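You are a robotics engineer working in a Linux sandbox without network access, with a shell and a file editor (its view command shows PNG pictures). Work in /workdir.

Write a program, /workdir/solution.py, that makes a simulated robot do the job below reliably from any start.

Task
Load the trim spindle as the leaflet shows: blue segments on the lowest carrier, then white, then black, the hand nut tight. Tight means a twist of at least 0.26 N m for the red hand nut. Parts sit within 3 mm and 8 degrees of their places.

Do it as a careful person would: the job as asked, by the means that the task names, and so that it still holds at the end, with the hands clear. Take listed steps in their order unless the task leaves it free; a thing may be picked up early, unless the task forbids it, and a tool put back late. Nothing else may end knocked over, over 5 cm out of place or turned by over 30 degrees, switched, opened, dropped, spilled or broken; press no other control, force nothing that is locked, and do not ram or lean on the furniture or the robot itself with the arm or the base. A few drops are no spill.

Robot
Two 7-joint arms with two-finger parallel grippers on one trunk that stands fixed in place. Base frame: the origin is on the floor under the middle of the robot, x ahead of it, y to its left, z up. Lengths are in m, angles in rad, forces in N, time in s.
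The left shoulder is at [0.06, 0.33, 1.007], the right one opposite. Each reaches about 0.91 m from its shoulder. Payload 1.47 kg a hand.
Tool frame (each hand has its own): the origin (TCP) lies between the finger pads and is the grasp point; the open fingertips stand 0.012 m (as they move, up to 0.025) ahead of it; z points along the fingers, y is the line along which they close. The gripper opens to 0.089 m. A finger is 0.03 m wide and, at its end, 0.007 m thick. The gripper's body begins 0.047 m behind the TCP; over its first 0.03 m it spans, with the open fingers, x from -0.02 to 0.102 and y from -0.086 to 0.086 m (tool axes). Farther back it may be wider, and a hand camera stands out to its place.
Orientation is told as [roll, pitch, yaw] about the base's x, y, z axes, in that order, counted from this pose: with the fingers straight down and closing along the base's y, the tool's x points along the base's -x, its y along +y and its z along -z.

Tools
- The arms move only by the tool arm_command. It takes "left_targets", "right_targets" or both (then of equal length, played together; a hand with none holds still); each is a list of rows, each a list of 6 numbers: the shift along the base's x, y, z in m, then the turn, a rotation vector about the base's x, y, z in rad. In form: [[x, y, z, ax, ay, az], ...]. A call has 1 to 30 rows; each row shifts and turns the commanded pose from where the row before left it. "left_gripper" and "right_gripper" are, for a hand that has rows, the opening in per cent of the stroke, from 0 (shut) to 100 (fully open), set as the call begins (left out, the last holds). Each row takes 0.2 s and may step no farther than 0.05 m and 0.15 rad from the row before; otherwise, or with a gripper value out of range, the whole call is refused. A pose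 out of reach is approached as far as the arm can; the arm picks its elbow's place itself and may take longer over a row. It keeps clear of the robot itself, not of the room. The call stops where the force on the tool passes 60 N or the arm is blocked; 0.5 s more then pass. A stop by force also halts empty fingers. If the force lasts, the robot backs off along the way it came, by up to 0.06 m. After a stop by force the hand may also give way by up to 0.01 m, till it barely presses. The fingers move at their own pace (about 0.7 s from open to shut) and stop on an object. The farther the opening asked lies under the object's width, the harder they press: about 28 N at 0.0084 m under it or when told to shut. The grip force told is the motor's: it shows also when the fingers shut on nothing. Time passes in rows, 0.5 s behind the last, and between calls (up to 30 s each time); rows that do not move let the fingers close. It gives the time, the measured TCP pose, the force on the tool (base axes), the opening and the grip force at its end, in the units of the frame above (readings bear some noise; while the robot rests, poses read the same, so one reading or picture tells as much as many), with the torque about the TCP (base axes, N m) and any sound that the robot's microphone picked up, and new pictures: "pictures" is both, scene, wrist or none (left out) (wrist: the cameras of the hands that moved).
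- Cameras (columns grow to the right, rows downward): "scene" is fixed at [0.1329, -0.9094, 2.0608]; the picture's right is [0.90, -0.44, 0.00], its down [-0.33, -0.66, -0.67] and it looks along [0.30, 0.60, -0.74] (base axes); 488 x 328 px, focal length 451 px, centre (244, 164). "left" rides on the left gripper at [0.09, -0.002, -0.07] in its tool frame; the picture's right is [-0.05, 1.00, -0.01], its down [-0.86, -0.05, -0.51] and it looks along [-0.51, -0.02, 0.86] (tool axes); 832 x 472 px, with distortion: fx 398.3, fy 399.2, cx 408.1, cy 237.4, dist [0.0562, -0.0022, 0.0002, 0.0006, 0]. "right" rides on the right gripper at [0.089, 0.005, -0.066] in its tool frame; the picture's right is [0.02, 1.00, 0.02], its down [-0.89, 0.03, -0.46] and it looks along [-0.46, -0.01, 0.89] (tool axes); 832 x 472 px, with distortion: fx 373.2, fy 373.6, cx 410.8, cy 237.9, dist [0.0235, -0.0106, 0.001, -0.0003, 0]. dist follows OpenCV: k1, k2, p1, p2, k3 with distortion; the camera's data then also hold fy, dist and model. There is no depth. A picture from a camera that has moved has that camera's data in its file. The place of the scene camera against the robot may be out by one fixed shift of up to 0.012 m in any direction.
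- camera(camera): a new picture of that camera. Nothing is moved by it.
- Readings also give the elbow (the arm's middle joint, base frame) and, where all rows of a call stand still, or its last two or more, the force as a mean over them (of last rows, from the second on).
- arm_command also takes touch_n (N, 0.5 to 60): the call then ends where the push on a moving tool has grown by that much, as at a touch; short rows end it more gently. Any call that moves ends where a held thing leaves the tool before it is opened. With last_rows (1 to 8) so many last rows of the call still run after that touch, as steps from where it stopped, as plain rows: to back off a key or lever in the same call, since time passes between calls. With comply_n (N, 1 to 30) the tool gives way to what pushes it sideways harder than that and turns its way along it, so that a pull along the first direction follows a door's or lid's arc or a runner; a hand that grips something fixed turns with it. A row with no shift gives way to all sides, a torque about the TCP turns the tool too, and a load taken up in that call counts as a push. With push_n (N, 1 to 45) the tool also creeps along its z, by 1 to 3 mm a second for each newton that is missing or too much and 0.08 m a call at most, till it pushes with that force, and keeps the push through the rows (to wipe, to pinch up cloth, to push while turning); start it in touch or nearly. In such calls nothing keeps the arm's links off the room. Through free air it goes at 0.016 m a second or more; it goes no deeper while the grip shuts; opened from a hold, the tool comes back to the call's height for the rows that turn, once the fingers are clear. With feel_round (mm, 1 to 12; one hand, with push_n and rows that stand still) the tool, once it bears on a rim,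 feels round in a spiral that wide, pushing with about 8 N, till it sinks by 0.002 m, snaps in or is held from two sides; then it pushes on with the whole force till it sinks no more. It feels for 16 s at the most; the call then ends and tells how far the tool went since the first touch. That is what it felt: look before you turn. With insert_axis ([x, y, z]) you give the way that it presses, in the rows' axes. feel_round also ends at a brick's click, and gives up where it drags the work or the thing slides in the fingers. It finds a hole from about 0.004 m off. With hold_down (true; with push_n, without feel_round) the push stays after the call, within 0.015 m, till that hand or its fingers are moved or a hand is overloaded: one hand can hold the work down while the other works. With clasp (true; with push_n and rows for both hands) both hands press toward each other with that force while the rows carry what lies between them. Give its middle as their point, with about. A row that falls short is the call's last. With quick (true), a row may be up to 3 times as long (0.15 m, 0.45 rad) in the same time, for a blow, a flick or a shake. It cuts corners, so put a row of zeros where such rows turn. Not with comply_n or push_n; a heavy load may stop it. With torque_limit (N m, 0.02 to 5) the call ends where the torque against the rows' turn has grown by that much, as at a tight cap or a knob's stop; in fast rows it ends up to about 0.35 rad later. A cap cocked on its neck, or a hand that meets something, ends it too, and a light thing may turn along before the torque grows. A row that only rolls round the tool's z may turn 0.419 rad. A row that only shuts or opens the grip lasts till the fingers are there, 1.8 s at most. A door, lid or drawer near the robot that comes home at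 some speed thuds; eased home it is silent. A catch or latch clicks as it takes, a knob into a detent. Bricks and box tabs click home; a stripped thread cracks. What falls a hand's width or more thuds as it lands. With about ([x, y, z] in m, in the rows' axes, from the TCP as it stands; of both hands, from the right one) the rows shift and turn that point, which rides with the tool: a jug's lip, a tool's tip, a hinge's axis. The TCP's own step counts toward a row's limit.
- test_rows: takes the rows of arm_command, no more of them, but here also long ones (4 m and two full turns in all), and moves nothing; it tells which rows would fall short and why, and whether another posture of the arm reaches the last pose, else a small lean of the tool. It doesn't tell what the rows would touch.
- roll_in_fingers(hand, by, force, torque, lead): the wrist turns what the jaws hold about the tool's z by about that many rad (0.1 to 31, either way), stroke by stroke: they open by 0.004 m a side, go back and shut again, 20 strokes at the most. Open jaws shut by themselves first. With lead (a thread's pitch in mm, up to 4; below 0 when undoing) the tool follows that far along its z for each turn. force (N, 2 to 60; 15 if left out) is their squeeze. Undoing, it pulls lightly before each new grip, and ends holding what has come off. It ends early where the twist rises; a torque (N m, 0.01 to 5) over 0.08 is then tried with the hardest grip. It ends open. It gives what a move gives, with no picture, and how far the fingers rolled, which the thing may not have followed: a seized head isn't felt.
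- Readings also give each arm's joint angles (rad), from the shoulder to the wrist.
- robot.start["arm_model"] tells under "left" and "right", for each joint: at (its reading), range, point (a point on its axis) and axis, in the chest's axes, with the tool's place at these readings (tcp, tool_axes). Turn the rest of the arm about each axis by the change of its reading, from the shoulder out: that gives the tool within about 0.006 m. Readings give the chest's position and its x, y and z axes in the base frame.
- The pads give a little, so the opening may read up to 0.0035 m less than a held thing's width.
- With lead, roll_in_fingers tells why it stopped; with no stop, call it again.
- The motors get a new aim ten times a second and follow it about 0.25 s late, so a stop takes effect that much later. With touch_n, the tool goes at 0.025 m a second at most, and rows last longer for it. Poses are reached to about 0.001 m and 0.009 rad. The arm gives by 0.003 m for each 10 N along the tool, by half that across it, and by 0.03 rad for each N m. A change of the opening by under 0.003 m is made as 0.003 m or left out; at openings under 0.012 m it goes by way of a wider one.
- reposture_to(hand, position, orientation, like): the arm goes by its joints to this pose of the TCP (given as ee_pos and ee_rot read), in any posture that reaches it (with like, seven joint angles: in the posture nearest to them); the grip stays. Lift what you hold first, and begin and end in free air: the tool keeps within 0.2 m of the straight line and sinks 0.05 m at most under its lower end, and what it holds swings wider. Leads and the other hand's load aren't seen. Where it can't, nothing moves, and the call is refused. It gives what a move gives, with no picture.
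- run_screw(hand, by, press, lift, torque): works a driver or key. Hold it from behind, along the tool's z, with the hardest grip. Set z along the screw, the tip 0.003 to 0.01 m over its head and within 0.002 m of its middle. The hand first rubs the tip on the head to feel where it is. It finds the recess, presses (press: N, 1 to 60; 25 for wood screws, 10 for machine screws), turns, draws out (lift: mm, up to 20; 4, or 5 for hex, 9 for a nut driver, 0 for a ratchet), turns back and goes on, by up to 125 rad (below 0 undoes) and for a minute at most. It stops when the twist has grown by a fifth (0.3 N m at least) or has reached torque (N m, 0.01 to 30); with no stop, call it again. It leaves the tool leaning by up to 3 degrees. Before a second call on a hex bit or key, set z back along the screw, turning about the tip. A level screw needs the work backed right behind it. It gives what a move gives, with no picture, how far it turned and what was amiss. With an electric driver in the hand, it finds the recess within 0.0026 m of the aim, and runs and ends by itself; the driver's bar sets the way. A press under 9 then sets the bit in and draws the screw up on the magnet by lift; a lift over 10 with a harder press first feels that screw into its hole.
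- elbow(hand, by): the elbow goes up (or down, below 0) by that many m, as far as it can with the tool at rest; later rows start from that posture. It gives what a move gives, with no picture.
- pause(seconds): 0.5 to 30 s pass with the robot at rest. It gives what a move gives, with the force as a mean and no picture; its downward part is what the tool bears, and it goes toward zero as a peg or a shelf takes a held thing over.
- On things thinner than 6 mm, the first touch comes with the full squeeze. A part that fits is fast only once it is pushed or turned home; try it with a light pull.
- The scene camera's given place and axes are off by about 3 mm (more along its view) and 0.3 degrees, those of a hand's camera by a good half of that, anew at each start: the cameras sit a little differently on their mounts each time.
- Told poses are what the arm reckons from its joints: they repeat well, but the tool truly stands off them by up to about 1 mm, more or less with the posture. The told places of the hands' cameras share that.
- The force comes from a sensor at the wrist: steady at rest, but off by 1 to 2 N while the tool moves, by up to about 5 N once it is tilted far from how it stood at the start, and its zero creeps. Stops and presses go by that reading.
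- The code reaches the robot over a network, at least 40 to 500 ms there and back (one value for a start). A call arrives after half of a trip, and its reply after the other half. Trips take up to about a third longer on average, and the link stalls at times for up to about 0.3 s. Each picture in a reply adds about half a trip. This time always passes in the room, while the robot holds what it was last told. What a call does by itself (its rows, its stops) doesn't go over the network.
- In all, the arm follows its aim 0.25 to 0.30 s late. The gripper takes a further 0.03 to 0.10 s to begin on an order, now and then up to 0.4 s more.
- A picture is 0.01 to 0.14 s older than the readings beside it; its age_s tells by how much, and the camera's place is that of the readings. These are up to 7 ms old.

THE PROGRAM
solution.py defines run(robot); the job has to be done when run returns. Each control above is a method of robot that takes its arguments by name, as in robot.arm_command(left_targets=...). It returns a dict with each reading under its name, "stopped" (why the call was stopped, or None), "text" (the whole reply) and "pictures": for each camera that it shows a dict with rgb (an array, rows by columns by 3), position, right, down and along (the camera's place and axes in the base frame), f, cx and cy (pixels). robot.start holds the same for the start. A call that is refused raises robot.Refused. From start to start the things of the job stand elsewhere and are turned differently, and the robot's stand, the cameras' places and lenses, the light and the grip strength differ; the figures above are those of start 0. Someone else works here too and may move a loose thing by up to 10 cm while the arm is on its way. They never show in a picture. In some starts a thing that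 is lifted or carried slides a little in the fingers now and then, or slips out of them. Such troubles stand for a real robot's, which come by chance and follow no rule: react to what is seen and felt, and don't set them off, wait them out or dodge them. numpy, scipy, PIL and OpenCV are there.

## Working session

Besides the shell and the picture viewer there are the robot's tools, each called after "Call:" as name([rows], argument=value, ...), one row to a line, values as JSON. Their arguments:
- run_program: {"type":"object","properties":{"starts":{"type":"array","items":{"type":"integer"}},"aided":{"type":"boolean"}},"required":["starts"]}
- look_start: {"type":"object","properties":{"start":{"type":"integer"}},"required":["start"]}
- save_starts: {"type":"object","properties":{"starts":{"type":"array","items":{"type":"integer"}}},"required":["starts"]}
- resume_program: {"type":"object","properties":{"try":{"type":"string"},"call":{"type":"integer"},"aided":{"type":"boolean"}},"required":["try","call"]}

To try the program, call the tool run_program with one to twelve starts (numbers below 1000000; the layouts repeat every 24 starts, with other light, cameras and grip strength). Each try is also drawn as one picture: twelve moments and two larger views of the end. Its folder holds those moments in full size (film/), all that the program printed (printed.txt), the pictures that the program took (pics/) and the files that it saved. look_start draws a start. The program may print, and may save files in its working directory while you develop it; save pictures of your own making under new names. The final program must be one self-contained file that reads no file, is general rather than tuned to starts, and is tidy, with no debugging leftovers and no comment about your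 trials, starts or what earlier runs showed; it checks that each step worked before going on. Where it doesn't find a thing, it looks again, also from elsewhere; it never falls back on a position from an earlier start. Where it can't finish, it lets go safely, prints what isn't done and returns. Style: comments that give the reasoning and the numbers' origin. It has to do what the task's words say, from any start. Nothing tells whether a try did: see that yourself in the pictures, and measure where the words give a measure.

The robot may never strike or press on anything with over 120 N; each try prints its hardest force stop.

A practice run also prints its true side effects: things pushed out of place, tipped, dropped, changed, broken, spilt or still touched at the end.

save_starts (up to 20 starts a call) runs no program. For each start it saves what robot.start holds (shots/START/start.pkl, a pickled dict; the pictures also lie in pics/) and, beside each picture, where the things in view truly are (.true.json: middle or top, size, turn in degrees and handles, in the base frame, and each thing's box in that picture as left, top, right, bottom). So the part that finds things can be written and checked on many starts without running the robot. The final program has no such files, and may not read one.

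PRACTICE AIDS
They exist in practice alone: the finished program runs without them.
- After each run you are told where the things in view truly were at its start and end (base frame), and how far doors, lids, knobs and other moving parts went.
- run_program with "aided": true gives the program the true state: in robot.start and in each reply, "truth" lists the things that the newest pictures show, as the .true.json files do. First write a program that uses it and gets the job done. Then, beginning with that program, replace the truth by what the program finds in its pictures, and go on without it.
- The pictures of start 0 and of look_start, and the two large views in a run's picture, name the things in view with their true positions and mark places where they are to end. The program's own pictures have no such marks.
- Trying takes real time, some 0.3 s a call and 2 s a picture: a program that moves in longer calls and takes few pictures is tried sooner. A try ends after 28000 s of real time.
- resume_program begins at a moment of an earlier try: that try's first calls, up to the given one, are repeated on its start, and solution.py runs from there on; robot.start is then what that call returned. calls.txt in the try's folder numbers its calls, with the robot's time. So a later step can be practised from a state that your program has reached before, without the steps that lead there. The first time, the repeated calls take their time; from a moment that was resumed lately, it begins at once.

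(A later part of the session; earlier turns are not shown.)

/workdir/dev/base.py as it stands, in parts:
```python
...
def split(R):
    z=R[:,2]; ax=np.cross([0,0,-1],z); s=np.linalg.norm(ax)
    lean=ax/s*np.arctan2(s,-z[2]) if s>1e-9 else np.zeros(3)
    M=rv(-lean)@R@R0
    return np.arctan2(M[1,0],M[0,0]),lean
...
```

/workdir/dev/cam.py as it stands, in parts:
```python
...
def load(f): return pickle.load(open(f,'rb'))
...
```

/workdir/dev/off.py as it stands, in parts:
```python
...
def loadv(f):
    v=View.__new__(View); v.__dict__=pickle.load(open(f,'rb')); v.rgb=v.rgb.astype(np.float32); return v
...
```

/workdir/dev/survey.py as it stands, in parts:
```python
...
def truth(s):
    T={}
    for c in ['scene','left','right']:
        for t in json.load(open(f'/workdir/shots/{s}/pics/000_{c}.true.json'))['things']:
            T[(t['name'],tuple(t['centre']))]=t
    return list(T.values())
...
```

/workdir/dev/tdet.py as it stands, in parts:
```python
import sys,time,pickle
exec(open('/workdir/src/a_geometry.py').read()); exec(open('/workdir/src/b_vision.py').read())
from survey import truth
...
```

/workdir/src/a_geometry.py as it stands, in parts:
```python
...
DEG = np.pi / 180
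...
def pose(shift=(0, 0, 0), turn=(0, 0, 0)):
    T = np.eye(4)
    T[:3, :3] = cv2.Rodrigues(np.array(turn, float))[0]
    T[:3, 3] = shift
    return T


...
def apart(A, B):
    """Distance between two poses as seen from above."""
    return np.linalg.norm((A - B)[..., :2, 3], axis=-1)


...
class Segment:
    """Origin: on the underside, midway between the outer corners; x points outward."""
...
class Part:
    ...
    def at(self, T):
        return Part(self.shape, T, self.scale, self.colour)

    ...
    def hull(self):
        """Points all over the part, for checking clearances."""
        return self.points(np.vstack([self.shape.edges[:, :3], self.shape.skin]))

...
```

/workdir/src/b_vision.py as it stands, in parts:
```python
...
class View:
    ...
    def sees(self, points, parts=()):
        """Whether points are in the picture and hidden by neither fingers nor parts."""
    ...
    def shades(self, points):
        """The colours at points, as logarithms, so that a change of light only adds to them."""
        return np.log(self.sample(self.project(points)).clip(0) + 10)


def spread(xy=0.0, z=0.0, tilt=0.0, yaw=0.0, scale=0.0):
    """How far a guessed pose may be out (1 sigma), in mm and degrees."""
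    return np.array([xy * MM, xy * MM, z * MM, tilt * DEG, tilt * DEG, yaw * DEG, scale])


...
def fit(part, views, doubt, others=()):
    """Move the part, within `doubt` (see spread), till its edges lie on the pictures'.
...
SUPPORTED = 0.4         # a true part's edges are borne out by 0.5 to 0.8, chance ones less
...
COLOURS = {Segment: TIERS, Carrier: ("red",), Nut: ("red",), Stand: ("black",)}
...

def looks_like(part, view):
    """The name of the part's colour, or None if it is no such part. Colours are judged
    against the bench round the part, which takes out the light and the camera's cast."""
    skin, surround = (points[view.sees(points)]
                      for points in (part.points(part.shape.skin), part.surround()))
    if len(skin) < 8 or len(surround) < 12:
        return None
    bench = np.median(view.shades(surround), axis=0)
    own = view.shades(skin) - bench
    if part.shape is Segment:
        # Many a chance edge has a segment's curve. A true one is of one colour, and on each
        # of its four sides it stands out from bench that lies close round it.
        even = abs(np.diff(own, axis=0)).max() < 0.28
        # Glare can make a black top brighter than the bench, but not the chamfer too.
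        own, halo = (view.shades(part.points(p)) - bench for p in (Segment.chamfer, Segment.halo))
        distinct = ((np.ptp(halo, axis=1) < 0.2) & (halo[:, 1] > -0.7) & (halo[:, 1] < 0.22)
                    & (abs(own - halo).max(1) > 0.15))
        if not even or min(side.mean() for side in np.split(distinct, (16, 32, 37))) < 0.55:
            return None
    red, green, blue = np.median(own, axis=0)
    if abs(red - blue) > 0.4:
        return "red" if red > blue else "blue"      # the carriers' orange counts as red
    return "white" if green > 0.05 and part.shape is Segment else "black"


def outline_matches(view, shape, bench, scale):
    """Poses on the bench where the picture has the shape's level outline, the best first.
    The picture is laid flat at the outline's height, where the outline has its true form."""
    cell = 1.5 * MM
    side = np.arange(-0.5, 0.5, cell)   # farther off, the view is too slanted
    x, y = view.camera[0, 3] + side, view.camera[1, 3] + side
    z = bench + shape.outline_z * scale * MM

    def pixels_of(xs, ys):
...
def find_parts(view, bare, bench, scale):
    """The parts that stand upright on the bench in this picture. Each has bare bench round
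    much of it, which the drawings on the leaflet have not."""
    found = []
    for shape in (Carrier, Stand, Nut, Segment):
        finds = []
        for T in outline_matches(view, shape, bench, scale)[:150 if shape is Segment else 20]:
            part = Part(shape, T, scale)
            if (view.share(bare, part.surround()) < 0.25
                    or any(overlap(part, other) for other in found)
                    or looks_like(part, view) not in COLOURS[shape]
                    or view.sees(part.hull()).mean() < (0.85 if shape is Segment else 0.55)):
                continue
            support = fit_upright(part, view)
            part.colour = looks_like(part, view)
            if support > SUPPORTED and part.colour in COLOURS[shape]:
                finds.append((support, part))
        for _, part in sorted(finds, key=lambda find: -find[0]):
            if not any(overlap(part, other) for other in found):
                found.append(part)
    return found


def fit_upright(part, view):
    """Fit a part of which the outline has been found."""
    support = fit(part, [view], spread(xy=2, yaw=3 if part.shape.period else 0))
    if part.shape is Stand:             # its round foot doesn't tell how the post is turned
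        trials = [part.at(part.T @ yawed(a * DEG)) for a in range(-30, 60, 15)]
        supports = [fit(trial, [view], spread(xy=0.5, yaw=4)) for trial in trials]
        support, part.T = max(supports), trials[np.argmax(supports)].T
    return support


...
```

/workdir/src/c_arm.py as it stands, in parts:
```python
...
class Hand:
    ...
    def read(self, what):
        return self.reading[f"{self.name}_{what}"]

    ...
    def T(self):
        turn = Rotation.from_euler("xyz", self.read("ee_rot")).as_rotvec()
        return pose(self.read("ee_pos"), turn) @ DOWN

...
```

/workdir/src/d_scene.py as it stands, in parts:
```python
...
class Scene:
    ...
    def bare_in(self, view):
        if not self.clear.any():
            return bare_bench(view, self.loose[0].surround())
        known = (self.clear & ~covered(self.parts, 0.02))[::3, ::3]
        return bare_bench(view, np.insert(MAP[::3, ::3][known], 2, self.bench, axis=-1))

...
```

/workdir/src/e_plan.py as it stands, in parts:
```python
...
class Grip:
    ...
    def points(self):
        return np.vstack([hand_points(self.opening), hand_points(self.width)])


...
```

```bash
cd /workdir && cat src/e_plan.py
```

```text
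# ---------------------------------------------------------------------------- planning

class Grip:
    """A way to hold a part: the tool's pose T in the part's frame. The jaws close across
    `point` (nominal mm), where the fingertips end. The tool may lean about the closing
    line, which reaches farther; above 0 it leans away from its camera's side."""

    def __init__(self, part, point, yaw, width, lean, aside=None, twist=0.0):
        if aside is None:               # the tips' low corner may dip 2.8 mm under the point
            aside = -np.sign(lean) * max(0, 15 - 2.8 / max(abs(np.sin(lean)), 0.01))
        self.lean, self.twist, self.width = lean, twist, float(part.size(width))
        self.opening = self.width + (26 if twist else 14) * MM
        tool = pose(turn=(0, lean, 0)) @ DOWN @ pose((-aside * MM, 0, -fingertip(self.width)))
        self.T = pose(part.size(point), (0, 0, yaw)) @ tool
        # Jaws that come at a twist turn the part square to themselves as they close.
        self.approach = pose(part.size(point), (0, 0, yaw + twist)) @ tool

    @property
    def points(self):
        return np.vstack([hand_points(self.opening), hand_points(self.width)])


# How high on each part the fingertips end: over the pocket's rim (3.3), over the plate,
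# on the knob, and over the hub of a second carrier (80).
TIP_HEIGHT = {Segment: 5.2, Carrier: 14, Nut: 6, Stand: 86}


def seating_grips(part):
    """The grips in which a part can go to its seat."""
    point, width = (0, 0, TIP_HEIGHT[part.shape]), part.shape.grip_width
    if part.shape is Segment:
        # End to end, with the camera outside, or the hand would meet the post; on the
        # lowest carrier it even has to lean away from it. The fingers stand 7.5 mm
        # outward, to pass the neighbouring segments.
        return [Grip(part, point, np.pi, width, lean * DEG, aside=-7.5) for lean in (0, -7.5)]
    return [Grip(part, point, yaw * DEG, width, 0) for yaw in range(0, 360, 30)]


def carrying_grips(part):
    """All the grips in which a part can be moved about the bench, the plainest first."""
    z = TIP_HEIGHT[part.shape]
    step = {Segment: 180, Stand: 90}.get(part.shape, 30)
    holds = [((0, 0, z), yaw * DEG, part.shape.grip_width, 0) for yaw in range(0, 360, step)]
    if part.shape is Segment:           # also across the band, whose curve adds to its width
        holds += [(np.subtract(polar(BAND_RADIUS - 1, at * DEG, z), (CHORD_X, 0, 0)),
                   (at + side) * DEG, 2 * BAND_HALF + 2, twist * DEG) for side in (90, -90)
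                  for at, twist in ((0, 0), (18, 0), (-18, 0), (18, 25), (-18, -25))]
    grips = [Grip(part, point, yaw, width, lean * DEG, twist=twist)
             for point, yaw, width, twist in holds for lean in (0, 20, -20, 35, -35, 48)]
    return sorted(grips, key=lambda grip: abs(grip.lean) + 2 * abs(grip.twist))


def poses_at(places, z, yaws):
    """Level poses for every place (first axis) and yaw (second axis)."""
    T = np.tile([pose((0, 0, z), (0, 0, yaw)) for yaw in yaws], (len(places), 1, 1, 1))
    T[..., :2, 3] = places[:, None]
    return T


def off_line(points, a, b):
    """The points' distances from the stretch between a and b, as seen from above."""
    along = ((points - a) * (b - a)).sum(-1) / (((b - a) ** 2).sum(-1) + 1e-9)
    return np.linalg.norm(points - a - along.clip(0, 1)[..., None] * (b - a), axis=-1)


# A part goes either to a seat (relative to the top part) or to a place on the bench.
Move = namedtuple("Move", "part hand grip seat place")


class Planner:
    """Chooses the next move. A bold planner uses the arms' last reserve, passes closer by
    the parts, and reaches over the leaflet."""
    AMPLE = 28                          # mm of reach to spare at a place of our own choosing

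    def __init__(self, scene, hands, bold):
        self.scene, self.hands = scene, hands
        self.spare, self.margin = (0, 3 * MM) if bold else (16, 5 * MM)
        self.slope = Obstacles.GENTLE if bold else Obstacles.STEEP

    def obstacles(self, without, margin=None, slope=None):
        parts = [part for part in self.scene.parts if part not in without]
        return Obstacles(self.scene, parts, margin or self.margin, slope or self.slope)

    def reaches(self, hand, T, spare):
        """Whether the hand can come down on these tool poses from aloft."""
        return hand.reaches(T, spare) & hand.reaches(at_height(T, self.scene.aloft), spare)

    def takes(self, part, choices):
        """Of pairs of hand and grip, those that can take the part where it lies."""
        # On the spindle the fingers pass too close to the other parts for any margin.
        beneath = self.scene.stack if overlap(part, self.scene.stand) else []
        obstacles = self.obstacles([part, *beneath])
        return [(hand, grip) for hand, grip in choices
                if self.reaches(hand, part.T @ grip.approach, self.spare)
                and obstacles.admit(hand, part.T @ grip.approach, grip.points)]

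    def either_hand(self, grips):
        return [(hand, grip) for grip in grips for hand in self.hands]

    def seatings(self, part, seats):
        """For each pair of hand and grip, the seats that it can put such a part in."""
        scene = self.scene
        if part.shape is not Segment:   # the others fit four ways round
            seats = [seats[0] @ yawed(k * QUARTER) for k in range(4)]
        around = [scene.stand] * (part.shape is not Segment)
        obstacles = self.obstacles([*scene.stack, *around], 4 * MM, Obstacles.GENTLE)
        return {(hand, grip): fitting for hand, grip in self.either_hand(seating_grips(part))
                if (fitting := [seat for seat in seats for T in [scene.top.T @ seat @ grip.T]
                                if self.reaches(hand, T, self.spare)
                                and obstacles.admit(hand, T, grip.points)])}

    def effort(self, move):
        """Short ways and little turning are best, and a hand that is out already."""
        A, B = move.part.T @ move.grip.T, self.scene.top.T @ move.seat @ move.grip.T
        now, first, second = move.hand.posture(np.array([move.hand.T, A, B]))[2]
        turning = abs(now - first) + 2 * abs(first - second) + abs(second)
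        return apart(A, B) + 0.03 * turning + abs(move.grip.lean) + 0.1 * move.hand.parked

    def next_move(self):
        """Seat a part if one can go straight to its seat, else set one down where it can."""
        kind, seats = self.scene.wanted()
        parts = [part for part in self.scene.loose if (part.shape, part.colour) == kind]
        parts.sort(key=lambda part: apart(part.T, self.scene.stand.T))
        seatings = self.seatings(parts[0], seats)
        moves = [Move(part, hand, grip, seat, None) for part in parts
                 for hand, grip in self.takes(part, seatings) for seat in seatings[hand, grip]]
        if moves or not seatings:
            return min(moves, key=self.effort, default=None)
        return next(filter(None, (self.shift(part, list(seatings)) for part in parts)), None)

    def make_room(self):
        """When no wanted part can be brought on: put one, or else a neighbour, elsewhere."""
        kind, _ = self.scene.wanted()
        wanted = [part for part in self.scene.loose if (part.shape, part.colour) == kind]
        nearest = sorted(self.scene.loose, key=lambda a: min(apart(a.T, b.T) for b in wanted))
        return next(filter(None, (self.put_aside(part, part.T, part.T) for part in nearest)), None)

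    def put_aside(self, part, A, B):
        """Move a part well away from the stretch between two poses."""
        upright = [grip for grip in carrying_grips(part) if not grip.lean and not grip.twist]
        return self.shift(part, self.either_hand(upright[::3]), (A[:2, 3], B[:2, 3]))

    def free_places(self, part, keep_off=None):
        """Places where the part could lie, and the room round each. They keep 20 mm from
        the bench's edge and from strange things, and 30 mm from the stand."""
        scene = self.scene
        radius, stand, area = part.size(part.shape.radius), scene.stand.T[:2, 3], scene.work_area()
        others = covered([other for other in scene.parts if other is not part], 0)
        places, inside, room = (a[::8, ::8] for a in (
            MAP, depth_in(area) - radius, depth_in(area & ~others) - radius))
        # A segment is slim, and fits where its circle would not.
        good = (inside > 0.02) & (room > (-0.012 if part.shape is Segment else 0.008))
        for a, b in filter(None, [(stand, stand), keep_off]):
            good &= off_line(places, a, b) > radius + 0.09
        return places[good], room[good]

    def shift(self, part, takers, keep_off=None):
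        """Move a part to a free place from which one of the takers can take it."""
        givers = self.takes(part, self.either_hand(carrying_grips(part)))
        places, room = self.free_places(part, keep_off)
        if not givers or not len(places):
            return None
        turns = np.arange(-180, 180, 30) * DEG
        spots = poses_at(places, self.scene.bench, yaw_of(part.T) + turns)
        cost = apart(spots, part.T) + 0.02 * abs(turns) - 4 * np.minimum(room, 0.025)[:, None]
        spots = spots.reshape(-1, 4, 4)[np.argsort(cost, axis=None)]
        taken = np.transpose([self.reaches(hand, spots @ grip.T, self.AMPLE)
                              for hand, grip in takers])
        spots, taken = spots[taken.any(1)], taken[taken.any(1)]
        obstacles = self.obstacles([part], self.margin + 5 * MM)
        for hand, grip in givers:
            points = np.vstack([grip.points, part.at(inv(grip.T) @ pose((0, 0, 2 * MM))).hull()])
            for i in np.flatnonzero(self.reaches(hand, spots @ grip.T, 16))[:200]:
                if obstacles.admit(hand, spots[i] @ grip.T, points) and any(
                        able and obstacles.admit(taker, spots[i] @ hold.T, hold.points)
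                        for able, (taker, hold) in zip(taken[i], takers)):
                    return Move(part, hand, grip, None, spots[i])
        return None

    def resting_place(self, hand):
        """The nearest good place for the part that a hand holds."""
        held, tool = hand.held, inv(hand.held.T)
        now = hand.T @ held.T
        places, room = self.free_places(held)
        spots = poses_at(places, self.scene.bench, yaw_of(now) + np.array([0, -1, 1]))
        cost = apart(spots, now) + (0, 0.05, 0.05) - 4 * np.minimum(room, 0.025)[:, None]
        spots = spots.reshape(-1, 4, 4)[np.argsort(cost, axis=None)]
        obstacles = self.obstacles([], 8 * MM)
        points = np.vstack([hand_points(hand.read("width") + 8 * MM), held.hull()])
        for spot in spots[self.reaches(hand, spots @ tool, 10)]:
            if obstacles.admit(hand, raised(spot @ tool, 4 * MM), points):
                return spot
        raise Setback(f"there is no room to set the {held} down")

    def pocket_tools(self, stands):
        """For poses of the stand, and each pocket of its lowest carrier: grips and tool poses."""
        stand = self.scene.stand
        pocket = pose(stand.size((CHORD_X, 0, Stand.foot + Carrier.pocket_floor)))
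        grips = seating_grips(Part(Segment, pocket, stand.scale))
        return [[(grip, stands @ yawed(k * QUARTER) @ pocket @ grip.T) for grip in grips]
                for k in range(4)]

    def served(self, stands, spare):
        """For poses of the stand, whether some hand reaches each of its pockets."""
        return np.all([np.any([np.all([self.reaches(hand, T, spare) for _, T in tools], 0)
                               for hand in self.hands], 0)
                       for tools in self.pocket_tools(stands)], 0)

    def unhindered(self, stand, obstacles):
        return all(obstacles.admit(self.hands[0], T, grip.points) or
                   obstacles.admit(self.hands[1], T, grip.points)
                   for tools in self.pocket_tools(stand) for grip, T in tools)

    def stand_move(self):
        """A move toward having the stand where the hands can get all round it; None if it
        is there. It is slid no farther than it has to be, once its way is cleared."""
        scene, T = self.scene, self.scene.stand.T
        spare, margin = (2, 4 * MM) if scene.stack else (18, 8 * MM)
        if self.served(T, spare) and self.unhindered(
                T, self.obstacles(scene.parts, margin, Obstacles.GENTLE)):
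            return None
        places = MAP[::4, ::4][(depth_in(scene.work_area()) > 0.075)[::4, ::4]]
        places = places[np.linalg.norm(places - T[:2, 3], axis=1) < 0.22]
        turns = np.arange(-25, 26, 12.5) * DEG
        goals = poses_at(places, scene.bench, yaw_of(T) + turns)
        in_way = np.transpose([off_line(part.hull()[::5, None, :2], T[:2, 3], places).min(0)
                               < scene.stand.size(Stand.radius + 8) for part in scene.loose])
        # Clearing a part away counts like sliding the stand farther by the part's radius.
        clearing = in_way @ [part.size(part.shape.radius) for part in scene.loose]
        cost = np.where(self.served(goals, self.AMPLE),
                        apart(goals, T) + 0.02 * abs(turns) + clearing[:, None], np.inf)
        handle = scene.top if len(scene.carriers) == len(TIERS) else scene.stand
        obstacles = self.obstacles([scene.stand, *scene.stack], slope=Obstacles.GENTLE)
        holders = [(hand, grip) for hand, grip in self.either_hand(carrying_grips(handle))
                   if self.reaches(hand, handle.T @ grip.T, 8)
                   and obstacles.admit(hand, handle.T @ grip.T, grip.points)]
        obstacles = self.obstacles(scene.parts, 14 * MM, Obstacles.GENTLE)
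        for index in np.argsort(cost, axis=None)[:min(300, np.isfinite(cost).sum())]:
            i, j = np.unravel_index(index, cost.shape)
            place = goals[i, j] @ inv(T) @ handle.T
            holder = next(((hand, grip) for hand, grip in holders
                           if self.reaches(hand, place @ grip.T, 8) and np.ptp(
                               hand.posture(np.array([handle.T, place]) @ grip.T)[2]) < 2), None)
            if holder and self.unhindered(goals[i, j], obstacles):
                if not in_way[i].any():
                    return Move(handle, *holder, None, place)
                for k in np.flatnonzero(in_way[i]):
                    if move := self.put_aside(scene.loose[k], T, goals[i, j]):
                        return move
        return None
```

```bash
cd /workdir && cat src/f_job.py
```

```text
# ----------------------------------------------------------------------------- the job

# Where each camera looks straight down from, as (ahead, inward) from its shoulder. From
# 0.4 m up, the first round covers all that the arms reach; the second sees it from elsewhere.
LOOKOUTS = ([(0.54, 0.01), (0.70, 0.02), (0.70, 0.25), (0.54, 0.25)],
            [(0.48, 0.12), (0.62, 0.30), (0.77, 0.14), (0.64, -0.04)])
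TIGHT = 0.36            # N m: the 0.26 asked for, and a margin for the sensor's error
PATIENCE = 12           # setbacks in a row, or moves without a part seated, before giving up


class Unfinished(Exception):
    """There is no way on."""


class Job:
    def __init__(self, robot):
        self.robot = robot
        self.hands = [Hand(robot, name) for name in HANDS]
        self.scene = None
        self.tight = False

    # ----- getting about

    def make_way_for(self, hand):
        for other in self.hands:
            if other is not hand:
                other.park()

    def route(self, hand, goal, lowest, opening):
        """The corners of a way up, across and down to the goal. The way across runs as low
        as is clear, so that a part that slips out has not far to fall."""
        scene, start = self.scene, hand.T
        points = np.vstack([hand_points(opening), *([hand.held.hull()] if hand.held else [])])
        ways = [[at_height(T, max(z, T[2, 3])) for T in (start, goal)]
                for z in np.arange(lowest, scene.aloft + 0.1, 0.015)]
        for slope in (Obstacles.STEEP, Obstacles.GENTLE):
            obstacles = Obstacles(scene, scene.parts, 14 * MM, slope)
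            for A, B in ways:
                across = hand.way(A, B, 0.02)
                if (all(obstacles.admit(hand, T, points, 8 * MM) for T in across)
                        and hand.reaches(np.array(across), -4).all()):
                    return A, B, goal
        return *(at_height(T, max(scene.aloft, T[2, 3])) for T in (start, goal)), goal

    def fly(self, hand, goal):
        """Take the empty hand, fully open, to a pose aloft."""
        self.make_way_for(hand)
        hand.go(*self.route(hand, goal, self.scene.aloft, STROKE), opening=STROKE)

    def carry(self, hand, place):
        """Bring the held part to a pose in free air. Near the spindle, which someone may have
        moved since it was last seen, the hand feels its way."""
        scene, goal = self.scene, place @ inv(hand.held.T)
        lowest = max(hand.T[2, 3] + 0.025, goal[2, 3])
        hand.go(*self.route(hand, goal, lowest, round(hand.read("width"), 3)), pace=0.03)

    def rise(self, hand):
        if hand.T[2, 3] < self.scene.aloft - 5 * MM:
            hand.go(at_height(hand.T, self.scene.aloft))

    # ----- looking

    def lookouts(self, spots, bench):
        for hand in sorted(self.hands, key=lambda hand: hand.parked):
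            self.make_way_for(hand)
            x, y, _ = hand.shoulder
            for ahead, inward in spots:
                hand.go(hand.looking_down(x + ahead, y - np.sign(y) * inward, bench + 0.39))
                yield hand, hand.look()

    def get_acquainted(self):
        """Find the parts, their scale and the bench's height."""
        for hand in self.hands:
            hand.park()
        views = []
        for spots in LOOKOUTS:
            for hand, view in self.lookouts(spots, BENCH_GUESS):
                views.append(view)
                if self.scene:
                    self.scene.observe(view)
                elif len(views) > 1 and (carrier := triangulate_carrier(views)):
                    self.scene = Scene(carrier)
                    for earlier in views[::-1]:
                        self.scene.observe(earlier)
            if self.scene and self.scene.stand and not self.scene.missing():
                break
        if not self.scene or not self.scene.stand:
            raise Unfinished("the stand and its carriers are not to be seen")
        self.scene.rescale(self.feel_bench(hand), views)

    def feel_bench(self, hand):
        """The bench's height, by a light touch at the roomiest place in reach."""
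        scene, opening = self.scene, 0.02
        room = depth_in(scene.work_area() & ~covered(scene.parts, 0))[::8, ::8].ravel()
        tools = poses_at(MAP[::8, ::8].reshape(-1, 2), scene.bench + fingertip(opening), [np.pi])
        obstacles = Obstacles(scene, scene.parts, 10 * MM, Obstacles.STEEP)
        tried = []
        for T in tools[np.argsort(-room)[:300], 0] @ DOWN:
            if (hand.reaches(at_height(T, scene.aloft), 30) and all(apart(T, U) > 0.04 for U in tried)
                    and obstacles.admit(hand, raised(T, 2 * MM), hand_points(opening))):
                tried.append(T)
                self.fly(hand, at_height(T, scene.aloft))
                hand.go(raised(T, 0.04), opening=opening, pace=0.025)
                touched = hand.go(raised(T, -0.01), touch_n=3, pace=0.005)
                height = hand.T[2, 3] - fingertip(opening)
                self.rise(hand)
                if touched and abs(height - scene.bench) < 6 * MM:     # else it met a part
                    return height
        return scene.bench

    def search(self, found):
        """Look over the bench from one place after the other, till found() holds."""
        for spots in LOOKOUTS:
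            for _, view in self.lookouts(spots, self.scene.bench):
                self.scene.observe(view)
                if found():
                    return True
        return False

    def inspect_spindle(self):
        """Look at the spindle from aloft, across a corner of its post. This tells how the
        post is turned, and whether the top carrier's segments are still in their pockets."""
        scene = self.scene
        tools = [at_height(scene.stand.T @ yawed((k + 0.5) * QUARTER) @ pose((-0.02, 0, 0)) @ DOWN,
                           scene.aloft) for k in range(4)]
        choices = [(hand, T) for hand in self.hands for T in tools if hand.reaches(T, 5)]
        if not choices:
            raise Setback("the stand is out of reach")
        hand, T = min(choices, key=lambda c: 9 * c[0].parked + len(c[0].way(c[0].T, c[1])))
        self.fly(hand, T)
        view = hand.look()
        before = scene.stand.T
        if not scene.track_spindle(view) or apart(before, scene.stand.T) > 0.01:
            raise Setback("the stand has been moved")
        post = scene.stand.at(scene.stand.T)
        fit_upright(post, view, scene.stack)
        turn = wrap(yaw_of(post.T) - yaw_of(scene.stand.T), QUARTER)
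        if not scene.stack or abs(turn) < 6 * DEG:      # the carriers' slack allows no more
            scene.stand.T, scene.stand.seen_from = scene.stand.T @ yawed(turn), 0
        for part in scene.top_tier:
            others = [other for other in scene.parts if other is not part]
            if view.sees(part.points(Segment.skin), others).mean() > 0.9:
                self.check_seated(part, view)

    def check_seated(self, part, view):
        """Take a part off the books of the spindle unless the picture shows it in its seat.
        On a pocket's rim a segment would stand 3 mm high, or lean by 10 degrees or more."""
        scene, seen = self.scene, part.at(part.T)
        others = [other for other in [scene.stand, *scene.stack] if other is not part]
        doubt = (spread(xy=1.5, z=2, tilt=4, yaw=3) if part.shape is Segment
                 else spread(xy=1, z=5, tilt=1, yaw=3 * (part.shape is Carrier)))
        there = fit(seen, [view], doubt, others) > SUPPORTED - 0.1
        off = inv(part.T) @ seen.T
        self.log("seated", part, there, off)
        if there and apart(seen.T, part.T) < 2.6 * MM and off[2, 3] < 2 * MM and tilt_of(off) < 6 * DEG:
            if part.shape is Carrier:
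                part.T = at_height(levelled(seen.T), part.T[2, 3])
            return
        scene.stack.remove(part)
        if there:
            scene.loose.append(seen.at(levelled(seen.T)))
        raise Setback(f"the {part} is not in its seat")

    # ----- handling

    def take(self, move):
        """Look at a part once more from above, and grip it."""
        scene, (part, hand, grip) = self.scene, move[:3]
        planned, colour = part.T, part.colour
        self.fly(hand, at_height(planned @ grip.approach, scene.aloft))
        view = hand.look()
        scene.observe(view)
        seen = part.at(part.T)
        others = [other for other in [scene.stand, *scene.stack] if other is not part]
        if part in scene.loose and fit_upright(seen, view, others) < SUPPORTED - 0.05:
            scene.loose.remove(part)
        if (part not in scene.parts or part.colour != colour or apart(seen.T, planned) > 6 * MM
                or abs(yaw_of(inv(planned) @ seen.T)) > 8 * DEG):
            raise Setback(f"the {part} is not where it was")
        part.T = seen.T
        goal = part.T @ grip.approach
        above = part.size(part.shape.height - TIP_HEIGHT[part.shape]) + 0.015
        hand.go(raised(goal, above), opening=grip.opening, pace=0.025)
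        if hand.go(goal, touch_n=6, pace=0.005) and hand.T[2, 3] > goal[2, 3] + 2 * MM:
            raise Setback(f"the fingers met something on their way to the {part}")
        hand.jaws(0)
        if abs(hand.read("width") - grip.width) > 4 * MM:
            hand.jaws(grip.opening)
            raise Setback(f"the fingers have no proper hold of the {part}")
        held = inv(hand.T) @ goal @ inv(grip.T)
        held[1, 3] = inv(grip.T)[1, 3]  # the jaws have centred it
        if part in scene.loose:
            scene.loose.remove(part)
            hand.held = part.at(held)

    def let_go(self, hand):
        """Open the fingers just clear of the part. Returns it, where it then is."""
        part, hand.held = hand.held.at(hand.T @ hand.held.T), None
        hand.jaws(hand.read("width") + 8 * MM)
        return part

    def look_at_held(self, hand):
        """A picture, in which the held part is found anew: it may have slid in the fingers."""
        view, held = hand.look(), hand.held
        turns = held.shape is not Nut
        still, slid = held.at(held.T), held.at(held.T)
        supports = [fit(still, [view.from_tool()], spread(xy=1.2, z=0.6, tilt=1, yaw=2 * turns)),
                    fit(slid, [view.from_tool()], spread(xy=3, z=3, tilt=5, yaw=4 * turns)) - 0.03]
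        hand.held = (still, slid)[np.argmax(supports)]
        self.log("held", held, np.round(supports, 2), inv(held.T) @ hand.held.T)
        return view

    def set_down(self, hand, place):
        self.carry(hand, raised(place, 0.025))
        self.look_at_held(hand)
        goal = place @ inv(hand.held.T)
        hand.go(raised(goal, -4 * MM), touch_n=4, pace=0.005)
        part = self.let_go(hand)
        self.scene.loose.append(part.at(at_height(levelled(part.T), self.scene.bench)))
        self.rise(hand)

    def slide_stand(self, move):
        """The stand weighs about what a hand may lift, so it is slid. Raising the hand by
        2.5 mm takes some 8 N, half its weight, off the bench."""
        hand = move.hand
        self.take(move)
        before = hand.T
        goal = at_height(move.place @ move.grip.T, before[2, 3])
        try:
            hand.go(raised(before, 2.5 * MM))
            hand.go(raised(goal, 2.5 * MM), touch_n=25, pace=0.005)
            hand.go(at_height(hand.T, before[2, 3]))
        finally:
            hand.jaws(move.grip.opening)
        self.scene.move_spindle(at_height(levelled(hand.T @ inv(before) @ move.part.T),
                                          move.part.T[2, 3]) @ inv(move.part.T))
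        self.rise(hand)

    def line_up(self, hand, seat, height):
        """Hold the part at this height over its seat, by a picture that shows both. Returns
        the tool's pose for the part in its seat."""
        scene = self.scene
        self.carry(hand, raised(scene.top.T @ seat, height))
        for _ in range(3):
            view, before = self.look_at_held(hand), scene.top.T
            found = scene.track_spindle(view, [hand.held.at(hand.T @ hand.held.T)])
            self.log("top", scene.top, found, inv(before) @ scene.top.T)
            if not found or apart(before, scene.top.T) > 8 * MM:
                raise Setback("the stand has been moved")
            goal = scene.top.T @ seat @ inv(hand.held.T)
            if tilt_of(hand.T @ hand.held.T) > 12 * DEG or apart(goal, hand.T) > 12 * MM:
                raise Setback(f"the {hand.held} has slid too far in the fingers")
            if apart(goal, hand.T) < 3 * MM and tilt_of(hand.T @ hand.held.T) < 2 * DEG:
                break
            hand.go(raised(goal, height), touch_n=8)
        return goal

    def seat_segment(self, hand, seat):
        goal = self.line_up(hand, seat, 0.02)
        # The arm's error is alike through one descent, so the second leg makes it good.
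        if not hand.go(raised(goal, 9 * MM), touch_n=4, pace=0.004):
            self.log("at9", hand.held, "", inv(goal) @ hand.T)
            hand.go(raised(goal, 5.5 * MM), raised(goal, -3 * MM), touch_n=4, pace=0.002)
        self.log("down", hand.held, hand.reading["stopped"] is not None, inv(goal) @ hand.T)
        if hand.T[2, 3] - goal[2, 3] > 6 * MM:
            raise Setback(f"the {hand.held} met something over its pocket")
        if hand.T[2, 3] - goal[2, 3] > 1.7 * MM:        # half the pocket's depth
            hand.command([STILL] * 2, push_n=5, feel_round=3, insert_axis=[0, 0, -1])
            self.log("felt", hand.held, hand.reading["stopped"], inv(goal) @ hand.T)
        self.leave_seated(hand, seat, 0.03)

    def seat_carrier(self, hand, seat):
        stand = self.scene.stand
        stud_top, shoulder = stand.points([(0, 0, Stand.height), (0, 0, Stand.shoulder)])[:, 2]
        seat_z = (self.scene.top.T @ seat)[2, 3]
        goal = self.line_up(hand, seat, stud_top - seat_z + 0.01)
        # The stud would meet the palm, 47 mm behind the TCP, before the lowest carrier is
        # home. That one slides the last bit down the post by itself.
        end = at_height(goal, max(goal[2, 3] - 2 * MM, stud_top - 0.044))
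        if not hand.go(raised(goal, shoulder - seat_z + 6 * MM), touch_n=6, pace=0.005):
            hand.go(raised(goal, shoulder - seat_z + 2 * MM), end, touch_n=8, pace=0.005)
        for twist in (0, 0, 4, -8):     # it may catch on the stud, and again on the post's end
            self.log("down", hand.held, hand.reading["stopped"], inv(goal) @ hand.T)
            if hand.T[2, 3] < end[2, 3] + 8 * MM:
                return self.leave_seated(hand, seat, self.scene.aloft - hand.T[2, 3])
            if twist:
                hand.command([[0, 0, 2 * MM, 0, 0, twist * DEG]])
            hand.command([STILL] * 2, push_n=8, feel_round=4, insert_axis=[0, 0, -1])
        raise Setback("the carrier doesn't go down the post")

    def leave_seated(self, hand, seat, height):
        """Let go, back off by this height, and see that the part sits."""
        scene, top = self.scene, self.scene.top
        part = self.let_go(hand).at(top.T @ seat)
        hand.go(raised(hand.T, height))
        view = hand.look()
        if part.shape is not Carrier:
            scene.track_spindle(view, [part])
        part.T = top.T @ seat
        scene.stack.append(part)
        self.check_seated(part, view)
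        self.rise(hand)

    def seat_nut(self, hand, seat):
        stud = self.scene.stand.points((0, 0, Stand.height))[2] - (self.scene.top.T @ seat)[2, 3]
        goal = self.line_up(hand, seat, stud + 0.01)
        hand.go(raised(goal, stud + 3 * MM), goal, touch_n=3, pace=0.003)
        self.log("down", hand.held, hand.reading["stopped"], inv(goal) @ hand.T)
        hand.command([STILL] * 2, push_n=6, feel_round=3)
        self.log("felt", hand.held, hand.reading["stopped"], inv(goal) @ hand.T)
        nut, hand.held = hand.held, None
        for _ in range(6):              # each call makes nearly three of at most twelve turns
            hand.reading = self.robot.roll_in_fingers(hand=hand.name, by=30, lead=Nut.pitch, torque=0.15)
            self.log("roll", nut, (hand.reading["stopped"], hand.reading.get("fingers rolled")), inv(goal) @ hand.T)
            if hand.reading["stopped"]:
                break
        hand.go(raised(hand.T, 0.03))
        view = hand.look()
        nut = nut.at(self.scene.top.T @ seat)
        self.scene.stack.append(nut)
        self.scene.track_spindle(view)
        self.check_seated(nut, view)
        self.rise(hand)

    def tighten(self):
        """Turn the nut till the twist is reached. The stand is loose and would turn along,
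        so the hand presses it onto the bench meanwhile."""
        scene, nut = self.scene, self.scene.stack[-1]
        choices = [(hand, grip) for grip in seating_grips(nut) for hand in self.hands
                   if hand.reaches(at_height(nut.T @ grip.T, scene.aloft), 5)]
        hand, grip = min(choices, key=lambda c: 9 * c[0].parked + abs(c[0].posture(nut.T @ c[1].T)[2] - 1))
        self.take(Move(nut, hand, grip, None, None))
        for push in (15, 25, 35):
            hand.command([STILL] * 3, push_n=push, hold_down=True)
            before = hand.read("wrist_torque")[2]
            self.log("pre", nut, (hand.reading["stopped"], before, hand.read("force")), inv(nut.T @ grip.T) @ hand.T)
            stopped = hand.command([[0, 0, 0, 0, 0, -0.025]] * 30, push_n=push, torque_limit=TIGHT)
            self.log("tighten", nut, (stopped, hand.read("wrist_torque"), hand.read("force")), inv(nut.T @ grip.T) @ hand.T)
            if stopped:
                self.tight = True
                break
        hand.jaws(grip.opening)
        hand.go(raised(hand.T, 0.05))

    # ----- the whole

    def plan(self):
        scene = self.scene
        kind, _ = scene.wanted()

        def in_sight():
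            return any((part.shape, part.colour) == kind for part in scene.loose)

        if not in_sight() and not self.search(in_sight):
            raise Unfinished(f"no {kind[1]} {kind[0].name} is to be found")
        careful, bold = (Planner(scene, self.hands, bold) for bold in (False, True))
        move = (careful.stand_move() or bold.stand_move() or careful.next_move()
                or bold.next_move() or bold.make_room())
        if not move:
            raise Unfinished(f"no {kind[1]} {kind[0].name} can be brought to its seat")
        return move

    def step(self):
        scene = self.scene
        if len(scene.stack) == sum(KIT.values()):
            return self.tighten()
        move = self.plan()
        if move.seat is not None and move.part.shape is not Segment:
            self.inspect_spindle()
            move = self.plan()
        self.log_move(move)
        if move.part not in scene.loose:
            return self.slide_stand(move)
        self.take(move)
        if move.seat is None:
            return self.set_down(move.hand, move.place)
        seating = {Segment: self.seat_segment, Carrier: self.seat_carrier, Nut: self.seat_nut}
        seating[move.part.shape](move.hand, move.seat)

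    def recover(self):
        """After a setback: empty the hands, take them aloft, and find everything again."""
        for hand in self.hands:
            self.rise(hand)
            if hand.held:
                self.set_down(hand, Planner(self.scene, self.hands, True).resting_place(hand))
        self.scene.forget_sightings()
        self.search(self.scene.complete)

    def work(self):
        self.get_acquainted()
        best, idle, upset = 0, 0, False
        while not self.tight:
            try:
                if upset:
                    self.recover()
                    upset = False
                self.step()
            except (Setback, self.robot.Refused) as setback:
                print(f"Setback: {setback}.")
                upset = True
            idle = 0 if len(self.scene.stack) > best else idle + 1
            best = max(best, len(self.scene.stack))
            if idle > PATIENCE:
                raise Unfinished("too many tries have brought nothing")


def run(robot):
    job = Job(robot)
    try:
        job.work()
        print("The spindle is loaded and its nut is tight.")
    except (Unfinished, Setback, robot.Refused) as reason:
        print(f"Not finished: {reason}.")
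    for hand in job.hands:
        hand.park()
```

```bash
cd /workdir && cat dev/off.py dev/tsurvey.py dev/tplan.py dev/q3.py dev/q4.py dev/survey.py dev/survey_run.py dev/mont.py; ls runs; ls runs/009_start13 runs/006_start0
```

```text
import sys,time,pickle,glob
for f in sorted(glob.glob('/workdir/src/*.py')): exec(compile(open(f).read(),f,'exec'))
from survey import truth
np.set_printoptions(precision=3,suppress=True,linewidth=170)
def loadv(f):
    v=View.__new__(View); v.__dict__=pickle.load(open(f,'rb')); v.rgb=v.rgb.astype(np.float32); return v
class FakeRobot:
    def __init__(s,n): s.start=pickle.load(open(f'/workdir/shots/{n%24}/start.pkl','rb'))
def draw(sc):
    im=np.zeros(sc.clear.shape+(3,),np.uint8); im[sc.clear]=110
    for p in sc.parts: im[cells_of(p.hull())]={'red':(0,80,255),'blue':(255,80,0),'white':(255,255,255),'black':(0,0,0)}[p.colour]
    return im[::-1,::-1].copy()
from off import *
ims=[]
for d in sorted(glob.glob('/workdir/runs/00[89]_*')):
    s=int(d.split('start')[1]); V=[loadv(f'{d}/v{i}.pkl') for i in range(8)]; T=truth(s); t0=time.time()
    z0=T[0]['foot_top_z'][0]; sc=[t for t in T if 'stand' in t['name']][0]['size'][2]/.126
    c=triangulate_carrier(V[:2]); print(s,'dz %.1f dscale %.4f'%((c.T[2,3]-z0)*1e3,c.scale-sc),round(time.time()-t0,1))
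    S=Scene(c)
    for v in V: S.observe(v)
    err=[]
    for p in S.parts:
        c=[t for t in T if p.shape.name in t['name'] and (p.shape is not Segment or p.colour in t['name']) and np.hypot(*(t['centre'][:2]-p.T[:2,3]))<.008]
        if c: err.append([*(p.T[:2,3]-c[0]['centre'][:2])*1e3,wrap(yaw_of(p.T)/DEG-90-c[0]['yaw'],360 if p.shape is Segment else 90)])
        else: print('  extra',p,p.T[:2,3])
    print('  ',len(S.parts),S.missing(),'mean',np.mean(err,0),'max',np.abs(err).max(0),'stand',np.array(err[-1]),round(time.time()-t0,1))
    ims.append(draw(S)); pickle.dump(S,open(f'scene{s}.pkl','wb'))
cv2.imwrite('m1.png',np.vstack([np.hstack(ims[i:i+2]) for i in range(0,len(ims),2)]))
from off import *
def simulate(S,s,verbose=True):
    hands=[Hand(FakeRobot(s),n) for n in HANDS]; out=[]; t0=time.time()
    for h in hands: h.parked=True
    for it in range(60):
        if len(S.stack)==16: break
        careful,bold=Planner(S,hands,False),Planner(S,hands,True)
        for tag,f in (('S',careful.stand_move),('S!',bold.stand_move),('',careful.next_move),('!',bold.next_move),('ROOM',bold.make_room)):
            m=f()
            if m: break
        else: out.append('STUCK '+str([(str(p),p.T[:2,3],round(yaw_of(p.T)/DEG)) for p in S.loose if (p.shape,p.colour)==S.wanted()[0]])+str(S.stand.T[:2,3])); break
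        for h in hands: h.parked=h is not m.hand
        nm=(m.part.colour[:3] if m.part.shape is Segment else m.part.shape.name[:3])
        if m.part not in S.loose: out.append(f'{tag}SLIDE{m.hand.name[0]}{m.grip.lean/DEG:.0f}({apart(m.place,m.part.T)*1e3:.0f}mm,{yaw_of(m.place@inv(m.part.T))/DEG:.0f})'); S.move_spindle(m.place@inv(m.part.T))
        elif m.seat is None: out.append(f'{tag}>{nm}.{m.hand.name[0]}{m.grip.lean/DEG:.0f}{"x" if m.grip.width<.02 else ""}{"t" if m.grip.twist else ""}'); m.part.T=m.place
        else: out.append(f'{tag}{nm.upper()}.{m.hand.name[0]}'); S.loose.remove(m.part); m.part.T=S.top.T@m.seat; S.stack.append(m.part)
    if verbose or len(S.stack)<16 or len(out)>33 or any('ROOM' in o for o in out): print(s,len(out),round(time.time()-t0),' '.join(out),flush=True)
    return len(S.stack)==16
if __name__=='__main__':
    for f in sorted(glob.glob('scene*.pkl')): simulate(pickle.load(open(f,'rb')),int(f[5:-4]))
from off import *
from tdet import mk
rows=[]
sh=(CHORD_X,0,0)
rim=band(-0.6,12.4)[:,:3]-sh; ring=band(6,4)[:,:3]-sh
def feats(v,S,T,tag):
    bare=S.bare_in(v)
    for p in find_parts(v,bare,S.bench,S.scale):
        if p.shape is not Segment: continue
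        c=[t for t in T if 'seg' in t['name'] and np.hypot(*(t['centre'][:2]-p.T[:2,3]))<.008]
        su=fit(p,[v],spread(xy=1,yaw=1))
        L=lambda pts: np.log(v.sample(v.project(pts)).clip(0)+10)
        su_=p.surround(); px=v.project(su_); ok=v.frames(px)&(v.sample(px,bare)>.5)
        if not ok.any(): continue
        b=np.median(L(su_[ok]),0); sk=L(p.points(p.shape.skin))-b; rm=L(p.points(rim))-b; rg=L(p.points(ring))-b
        like=(np.ptp(rg,axis=1)<.2)&(rg[:,1]<.25)&(rg[:,1]>-.6)
        rough=np.abs(np.diff(sk,axis=0)).max()
        m=np.median(sk,0); r=np.median(rm,0)
        rows.append((c[0]['name'].split()[0] if c else 'false',tag,su,m[1],r[1],m[2]-m[0],r[2]-r[0],rough,like.mean(),min(like[32:37].mean(),like[37:].mean()),ok.mean(),apart(p.T,v.camera)))
for d in sorted(glob.glob('/workdir/runs/00[89]_*')):
    s=int(d.split('start')[1]); T=truth(s); S=pickle.load(open(f'scene{s}.pkl','rb'))
    for i in range(8): feats(loadv(f'{d}/v{i}.pkl'),S,T,(s,i))
pickle.dump(rows,open('rows.pkl','wb'))
print('su top rim topBR rimBR rough like ends bare dist')
for n in ('black','blue','white','false'):
    a=np.array([r[2:] for r in rows if r[0]==n]); print(n,len(a)); print(np.percentile(a,[0,5,50,95,100],axis=0).round(2))
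from off import *
for d in sorted(glob.glob('/workdir/runs/00[89]_*')):
    s=int(d.split('start')[1]); T=truth(s); S=pickle.load(open(f'scene{s}.pkl','rb'))
    for i in range(8):
        v=loadv(f'{d}/v{i}.pkl'); bare=S.bare_in(v); F=find_parts(v,bare,S.bench,S.scale)
        for t in T:
            if 'seg' not in t['name']: continue
            p=Part(Segment,pose([*t['centre'][:2],S.bench],(0,0,(t['yaw']+90)*DEG)),S.scale)
            if v.sees(p.hull()).mean()<.95 or any(apart(p.T,f.T)<.006 for f in F): continue
            su=fit_upright(p,v); sr=p.surround(); bench=np.median(v.shades(sr[v.sees(sr)]),0)
            own,halo=(v.shades(p.points(q))-bench for q in (Segment.chamfer,Segment.halo))
            sp=lambda m: np.round([x.mean() for x in np.split(m,(16,32,37))],1)
            print(s,i,t['name'][:5],t['centre'][:2],round(su,2),looks_like(p,v),'ring',v.share(bare,sr).round(2),'skin',v.share(bare,p.points(Segment.skin)).round(1),sp(np.ptp(halo,axis=1)<.2),sp((halo[:,1]>-.7)&(halo[:,1]<.22)),sp(abs(own-halo).max(1)>.15),round(apart(p.T,v.camera),2))
import pickle, json, numpy as np, cv2
def truth(s):
    T={}
    for c in ['scene','left','right']:
        for t in json.load(open(f'/workdir/shots/{s}/pics/000_{c}.true.json'))['things']:
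            T[(t['name'],tuple(t['centre']))]=t
    return list(T.values())
if __name__=='__main__':
  for s in range(24):
    T=truth(s)
    d=pickle.load(open(f'shots/{s}/start.pkl','rb'))
    print('--',s,len(T),d['left_ee_pos'],d['right_ee_pos'],d['chest position'], np.round(d['pictures']['scene']['position'],2))
    seen=set()
    for t in T:
        if 'segment' in t['name']:
            k=(tuple(t['size']),t['tilt'])
            if k in seen: continue
            seen.add(k)
        print('   ',t['name'],t['centre'],t['size'],t['yaw'],t['tilt'],t['foot_top_z'],{k:v for k,v in t.items() if k not in('name','centre','size','yaw','tilt','foot_top_z','box')})
    S=np.array([t['centre'] for t in T if 'segment' in t['name']]); print('    seg range',len(S),S.min(0),S.max(0))
  for k in range(2):
    ims=[pickle.load(open(f'shots/{s}/start.pkl','rb'))['pictures']['scene']['rgb'] for s in range(12*k,12*k+12)]
    print([i.shape for i in ims])
    ims=[cv2.resize(i,(488,328)) for i in ims]
    cv2.imwrite(f'dev/scenes{k}.png',np.vstack([np.hstack(ims[i*3:i*3+3]) for i in range(4)])[:,:,::-1])
import pickle
def run(robot):
    hands=[Hand(robot,n) for n in HANDS]; n=0
    for h in hands:
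        h.park()
    for h,pts in zip(hands,([(0.6,0.32),(0.76,0.32),(0.76,0.08),(0.6,0.08)],[(0.6,-0.08),(0.76,-0.08),(0.7,-0.28),(0.58,-0.28)])):
        for x,y in pts:
            h.go(h.looking_down(x,y,0.74+0.40)); v=h.look()
            v.rgb=v.rgb.astype(np.float16); pickle.dump(v.__dict__,open(f'v{n}.pkl','wb')); n+=1
        h.park()
import sys,pickle,numpy as np,cv2
out=sys.argv[1]; cols=int(sys.argv[2]); ims=[]
for f in sys.argv[3:]:
    im=pickle.load(open(f,'rb'))['rgb'][:,:,::-1] if f.endswith('pkl') else cv2.imread(f)
    im=np.ascontiguousarray(im[::-1,::-1]); cv2.putText(im,f.split('/')[-1],(5,15),0,0.5,(0,255,255)); ims.append(im)
while len(ims)%cols: ims.append(ims[0]*0)
cv2.imwrite(out,np.vstack([np.hstack(ims[i:i+cols]) for i in range(0,len(ims),cols)]))
002_start1
004_start0
005_start0
006_start0
008_start21
008_start4
009_start13
009_start20
009_start22
009_start3
009_start5
009_start7
runs/006_start0:
c0a.pkl
c0b.pkl
c0c.pkl
c0d.pkl
c0e.pkl
c1a.pkl
c1b.pkl
c1c.pkl
c1d.pkl
c1e.pkl
c2a.pkl
c2b.pkl
c2c.pkl
c2d.pkl
c2e.pkl
calls.txt
film
film.png
g0a.pkl
g0b.pkl
g0c.pkl
g0d.pkl
g0e.pkl
g1a.pkl
g1b.pkl
g1c.pkl
g1d.pkl
g1e.pkl
g2a.pkl
g2b.pkl
g2c.pkl
g2d.pkl
g2e.pkl
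n0.pkl
n1.pkl
n2.pkl
n3.pkl
n4.pkl
n50.pkl
n51.pkl
n6.pkl
pics
printed.txt
s0.pkl
s1.pkl
solution.py

runs/009_start13:
calls.txt
film
film.png
pics
printed.txt
solution.py
v0.pkl
v1.pkl
v2.pkl
v3.pkl
v4.pkl
v5.pkl
v6.pkl
v7.pkl
```

View /workdir/start0/pics/000_scene.png

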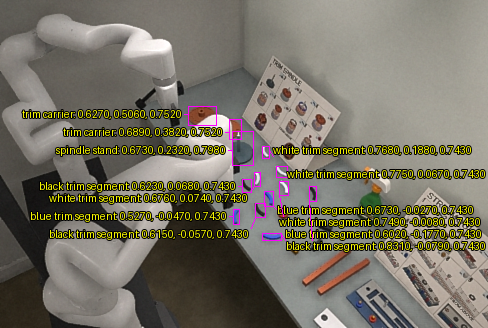

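```bash
cd /workdir && python - <<'EOF'
import re
p='src/b_vision.py'; s=open(p).read()
a=s.index('def looks_like'); b=s.index('def outline_matches')
new='''def bench_shade(part, view):
    """The colour of the bench round a part. Judging the part's colours against it takes out
    the light and the camera's cast."""
    surround = part.surround()
    return np.median(view.shades(surround[view.sees(surround)]), axis=0)


def looks_like(part, view):
    """The name of the part's colour, or None if too little of it shows."""
    # Glare can make a black segment's top brighter than the bench, but not its chamfer too.
    skin = part.points(Segment.chamfer if part.shape is Segment else part.shape.skin)
    skin = skin[view.sees(skin)]
    if len(skin) < 8 or view.sees(part.surround()).sum() < 12:
        return None
    red, green, blue = np.median(view.shades(skin), axis=0) - bench_shade(part, view)
    if abs(red - blue) > 0.4:
        return "red" if red > blue else "blue"      # the carriers' orange counts as red
    return "white" if green > 0.05 and part.shape is Segment else "black"


def stands_out(part, view):
    return True


'''
s=s[:a]+new+s[b:]
s=s.replace('''            if support > SUPPORTED and part.colour in COLOURS[shape]:
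                finds''','''            if (support > SUPPORTED and part.colour in COLOURS[shape]
                    and (shape is not Segment or stands_out(part, view))):
                finds''')
s=s.replace('''def fit_upright(part, view):
    """Fit a part of which the outline has been found."""
    support = fit(part, [view], spread(xy=2, yaw=3 if part.shape.period else 0))''','''def fit_upright(part, view, others=()):
    """Fit a part of which the outline has been found."""
    support = fit(part, [view], spread(xy=2, yaw=3 if part.shape.period else 0), others)''')
s=s.replace("fit(trial, [view], spread(xy=0.5, yaw=4)) for trial","fit(trial, [view], spread(xy=0.5, yaw=4), others) for trial")
open(p,'w').write(s)
EOF
cat > dev/q5.py <<'EOF'
from off import *
rows=[]
for d in sorted(glob.glob('/workdir/runs/00[89]_*')):
    s=int(d.split('start')[1]); T=truth(s); S=pickle.load(open(f'scene{s}.pkl','rb'))
    for i in range(8):
        v=loadv(f'{d}/v{i}.pkl'); bare=S.bare_in(v); t0=time.time(); F=find_parts(v,bare,S.bench,S.scale); dt=time.time()-t0
        for p in F:
            if p.shape is not Segment: continue
            c=[t for t in T if 'seg' in t['name'] and np.hypot(*(t['centre'][:2]-p.T[:2,3]))<.008]
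            rows.append((c[0]['name'].split()[0] if c else 'false',d,i,p.T,p.scale,p.colour,fit(p.at(p.T),[v],spread(xy=1,yaw=1))))
        miss=[]
        for t in T:
            if 'seg' not in t['name']: continue
            p=Part(Segment,pose([*t['centre'][:2],S.bench],(0,0,(t['yaw']+90)*DEG)),S.scale)
            if v.sees(p.hull()).mean()<.95 or any(apart(p.T,f.T)<.006 for f in F): continue
            miss.append((t['name'][:5],round(float(apart(p.T,v.camera)),2)))
        if miss: print(s,i,round(dt,1),miss)
pickle.dump(rows,open('rows.pkl','wb'))
print(len(rows),sum(r[0]=='false' for r in rows),sum(r[0] not in ('false',r[5]) for r in rows))
EOF
cd dev && OMP_NUM_THREADS=1 python q5.py
```

```text
597 84 0
```

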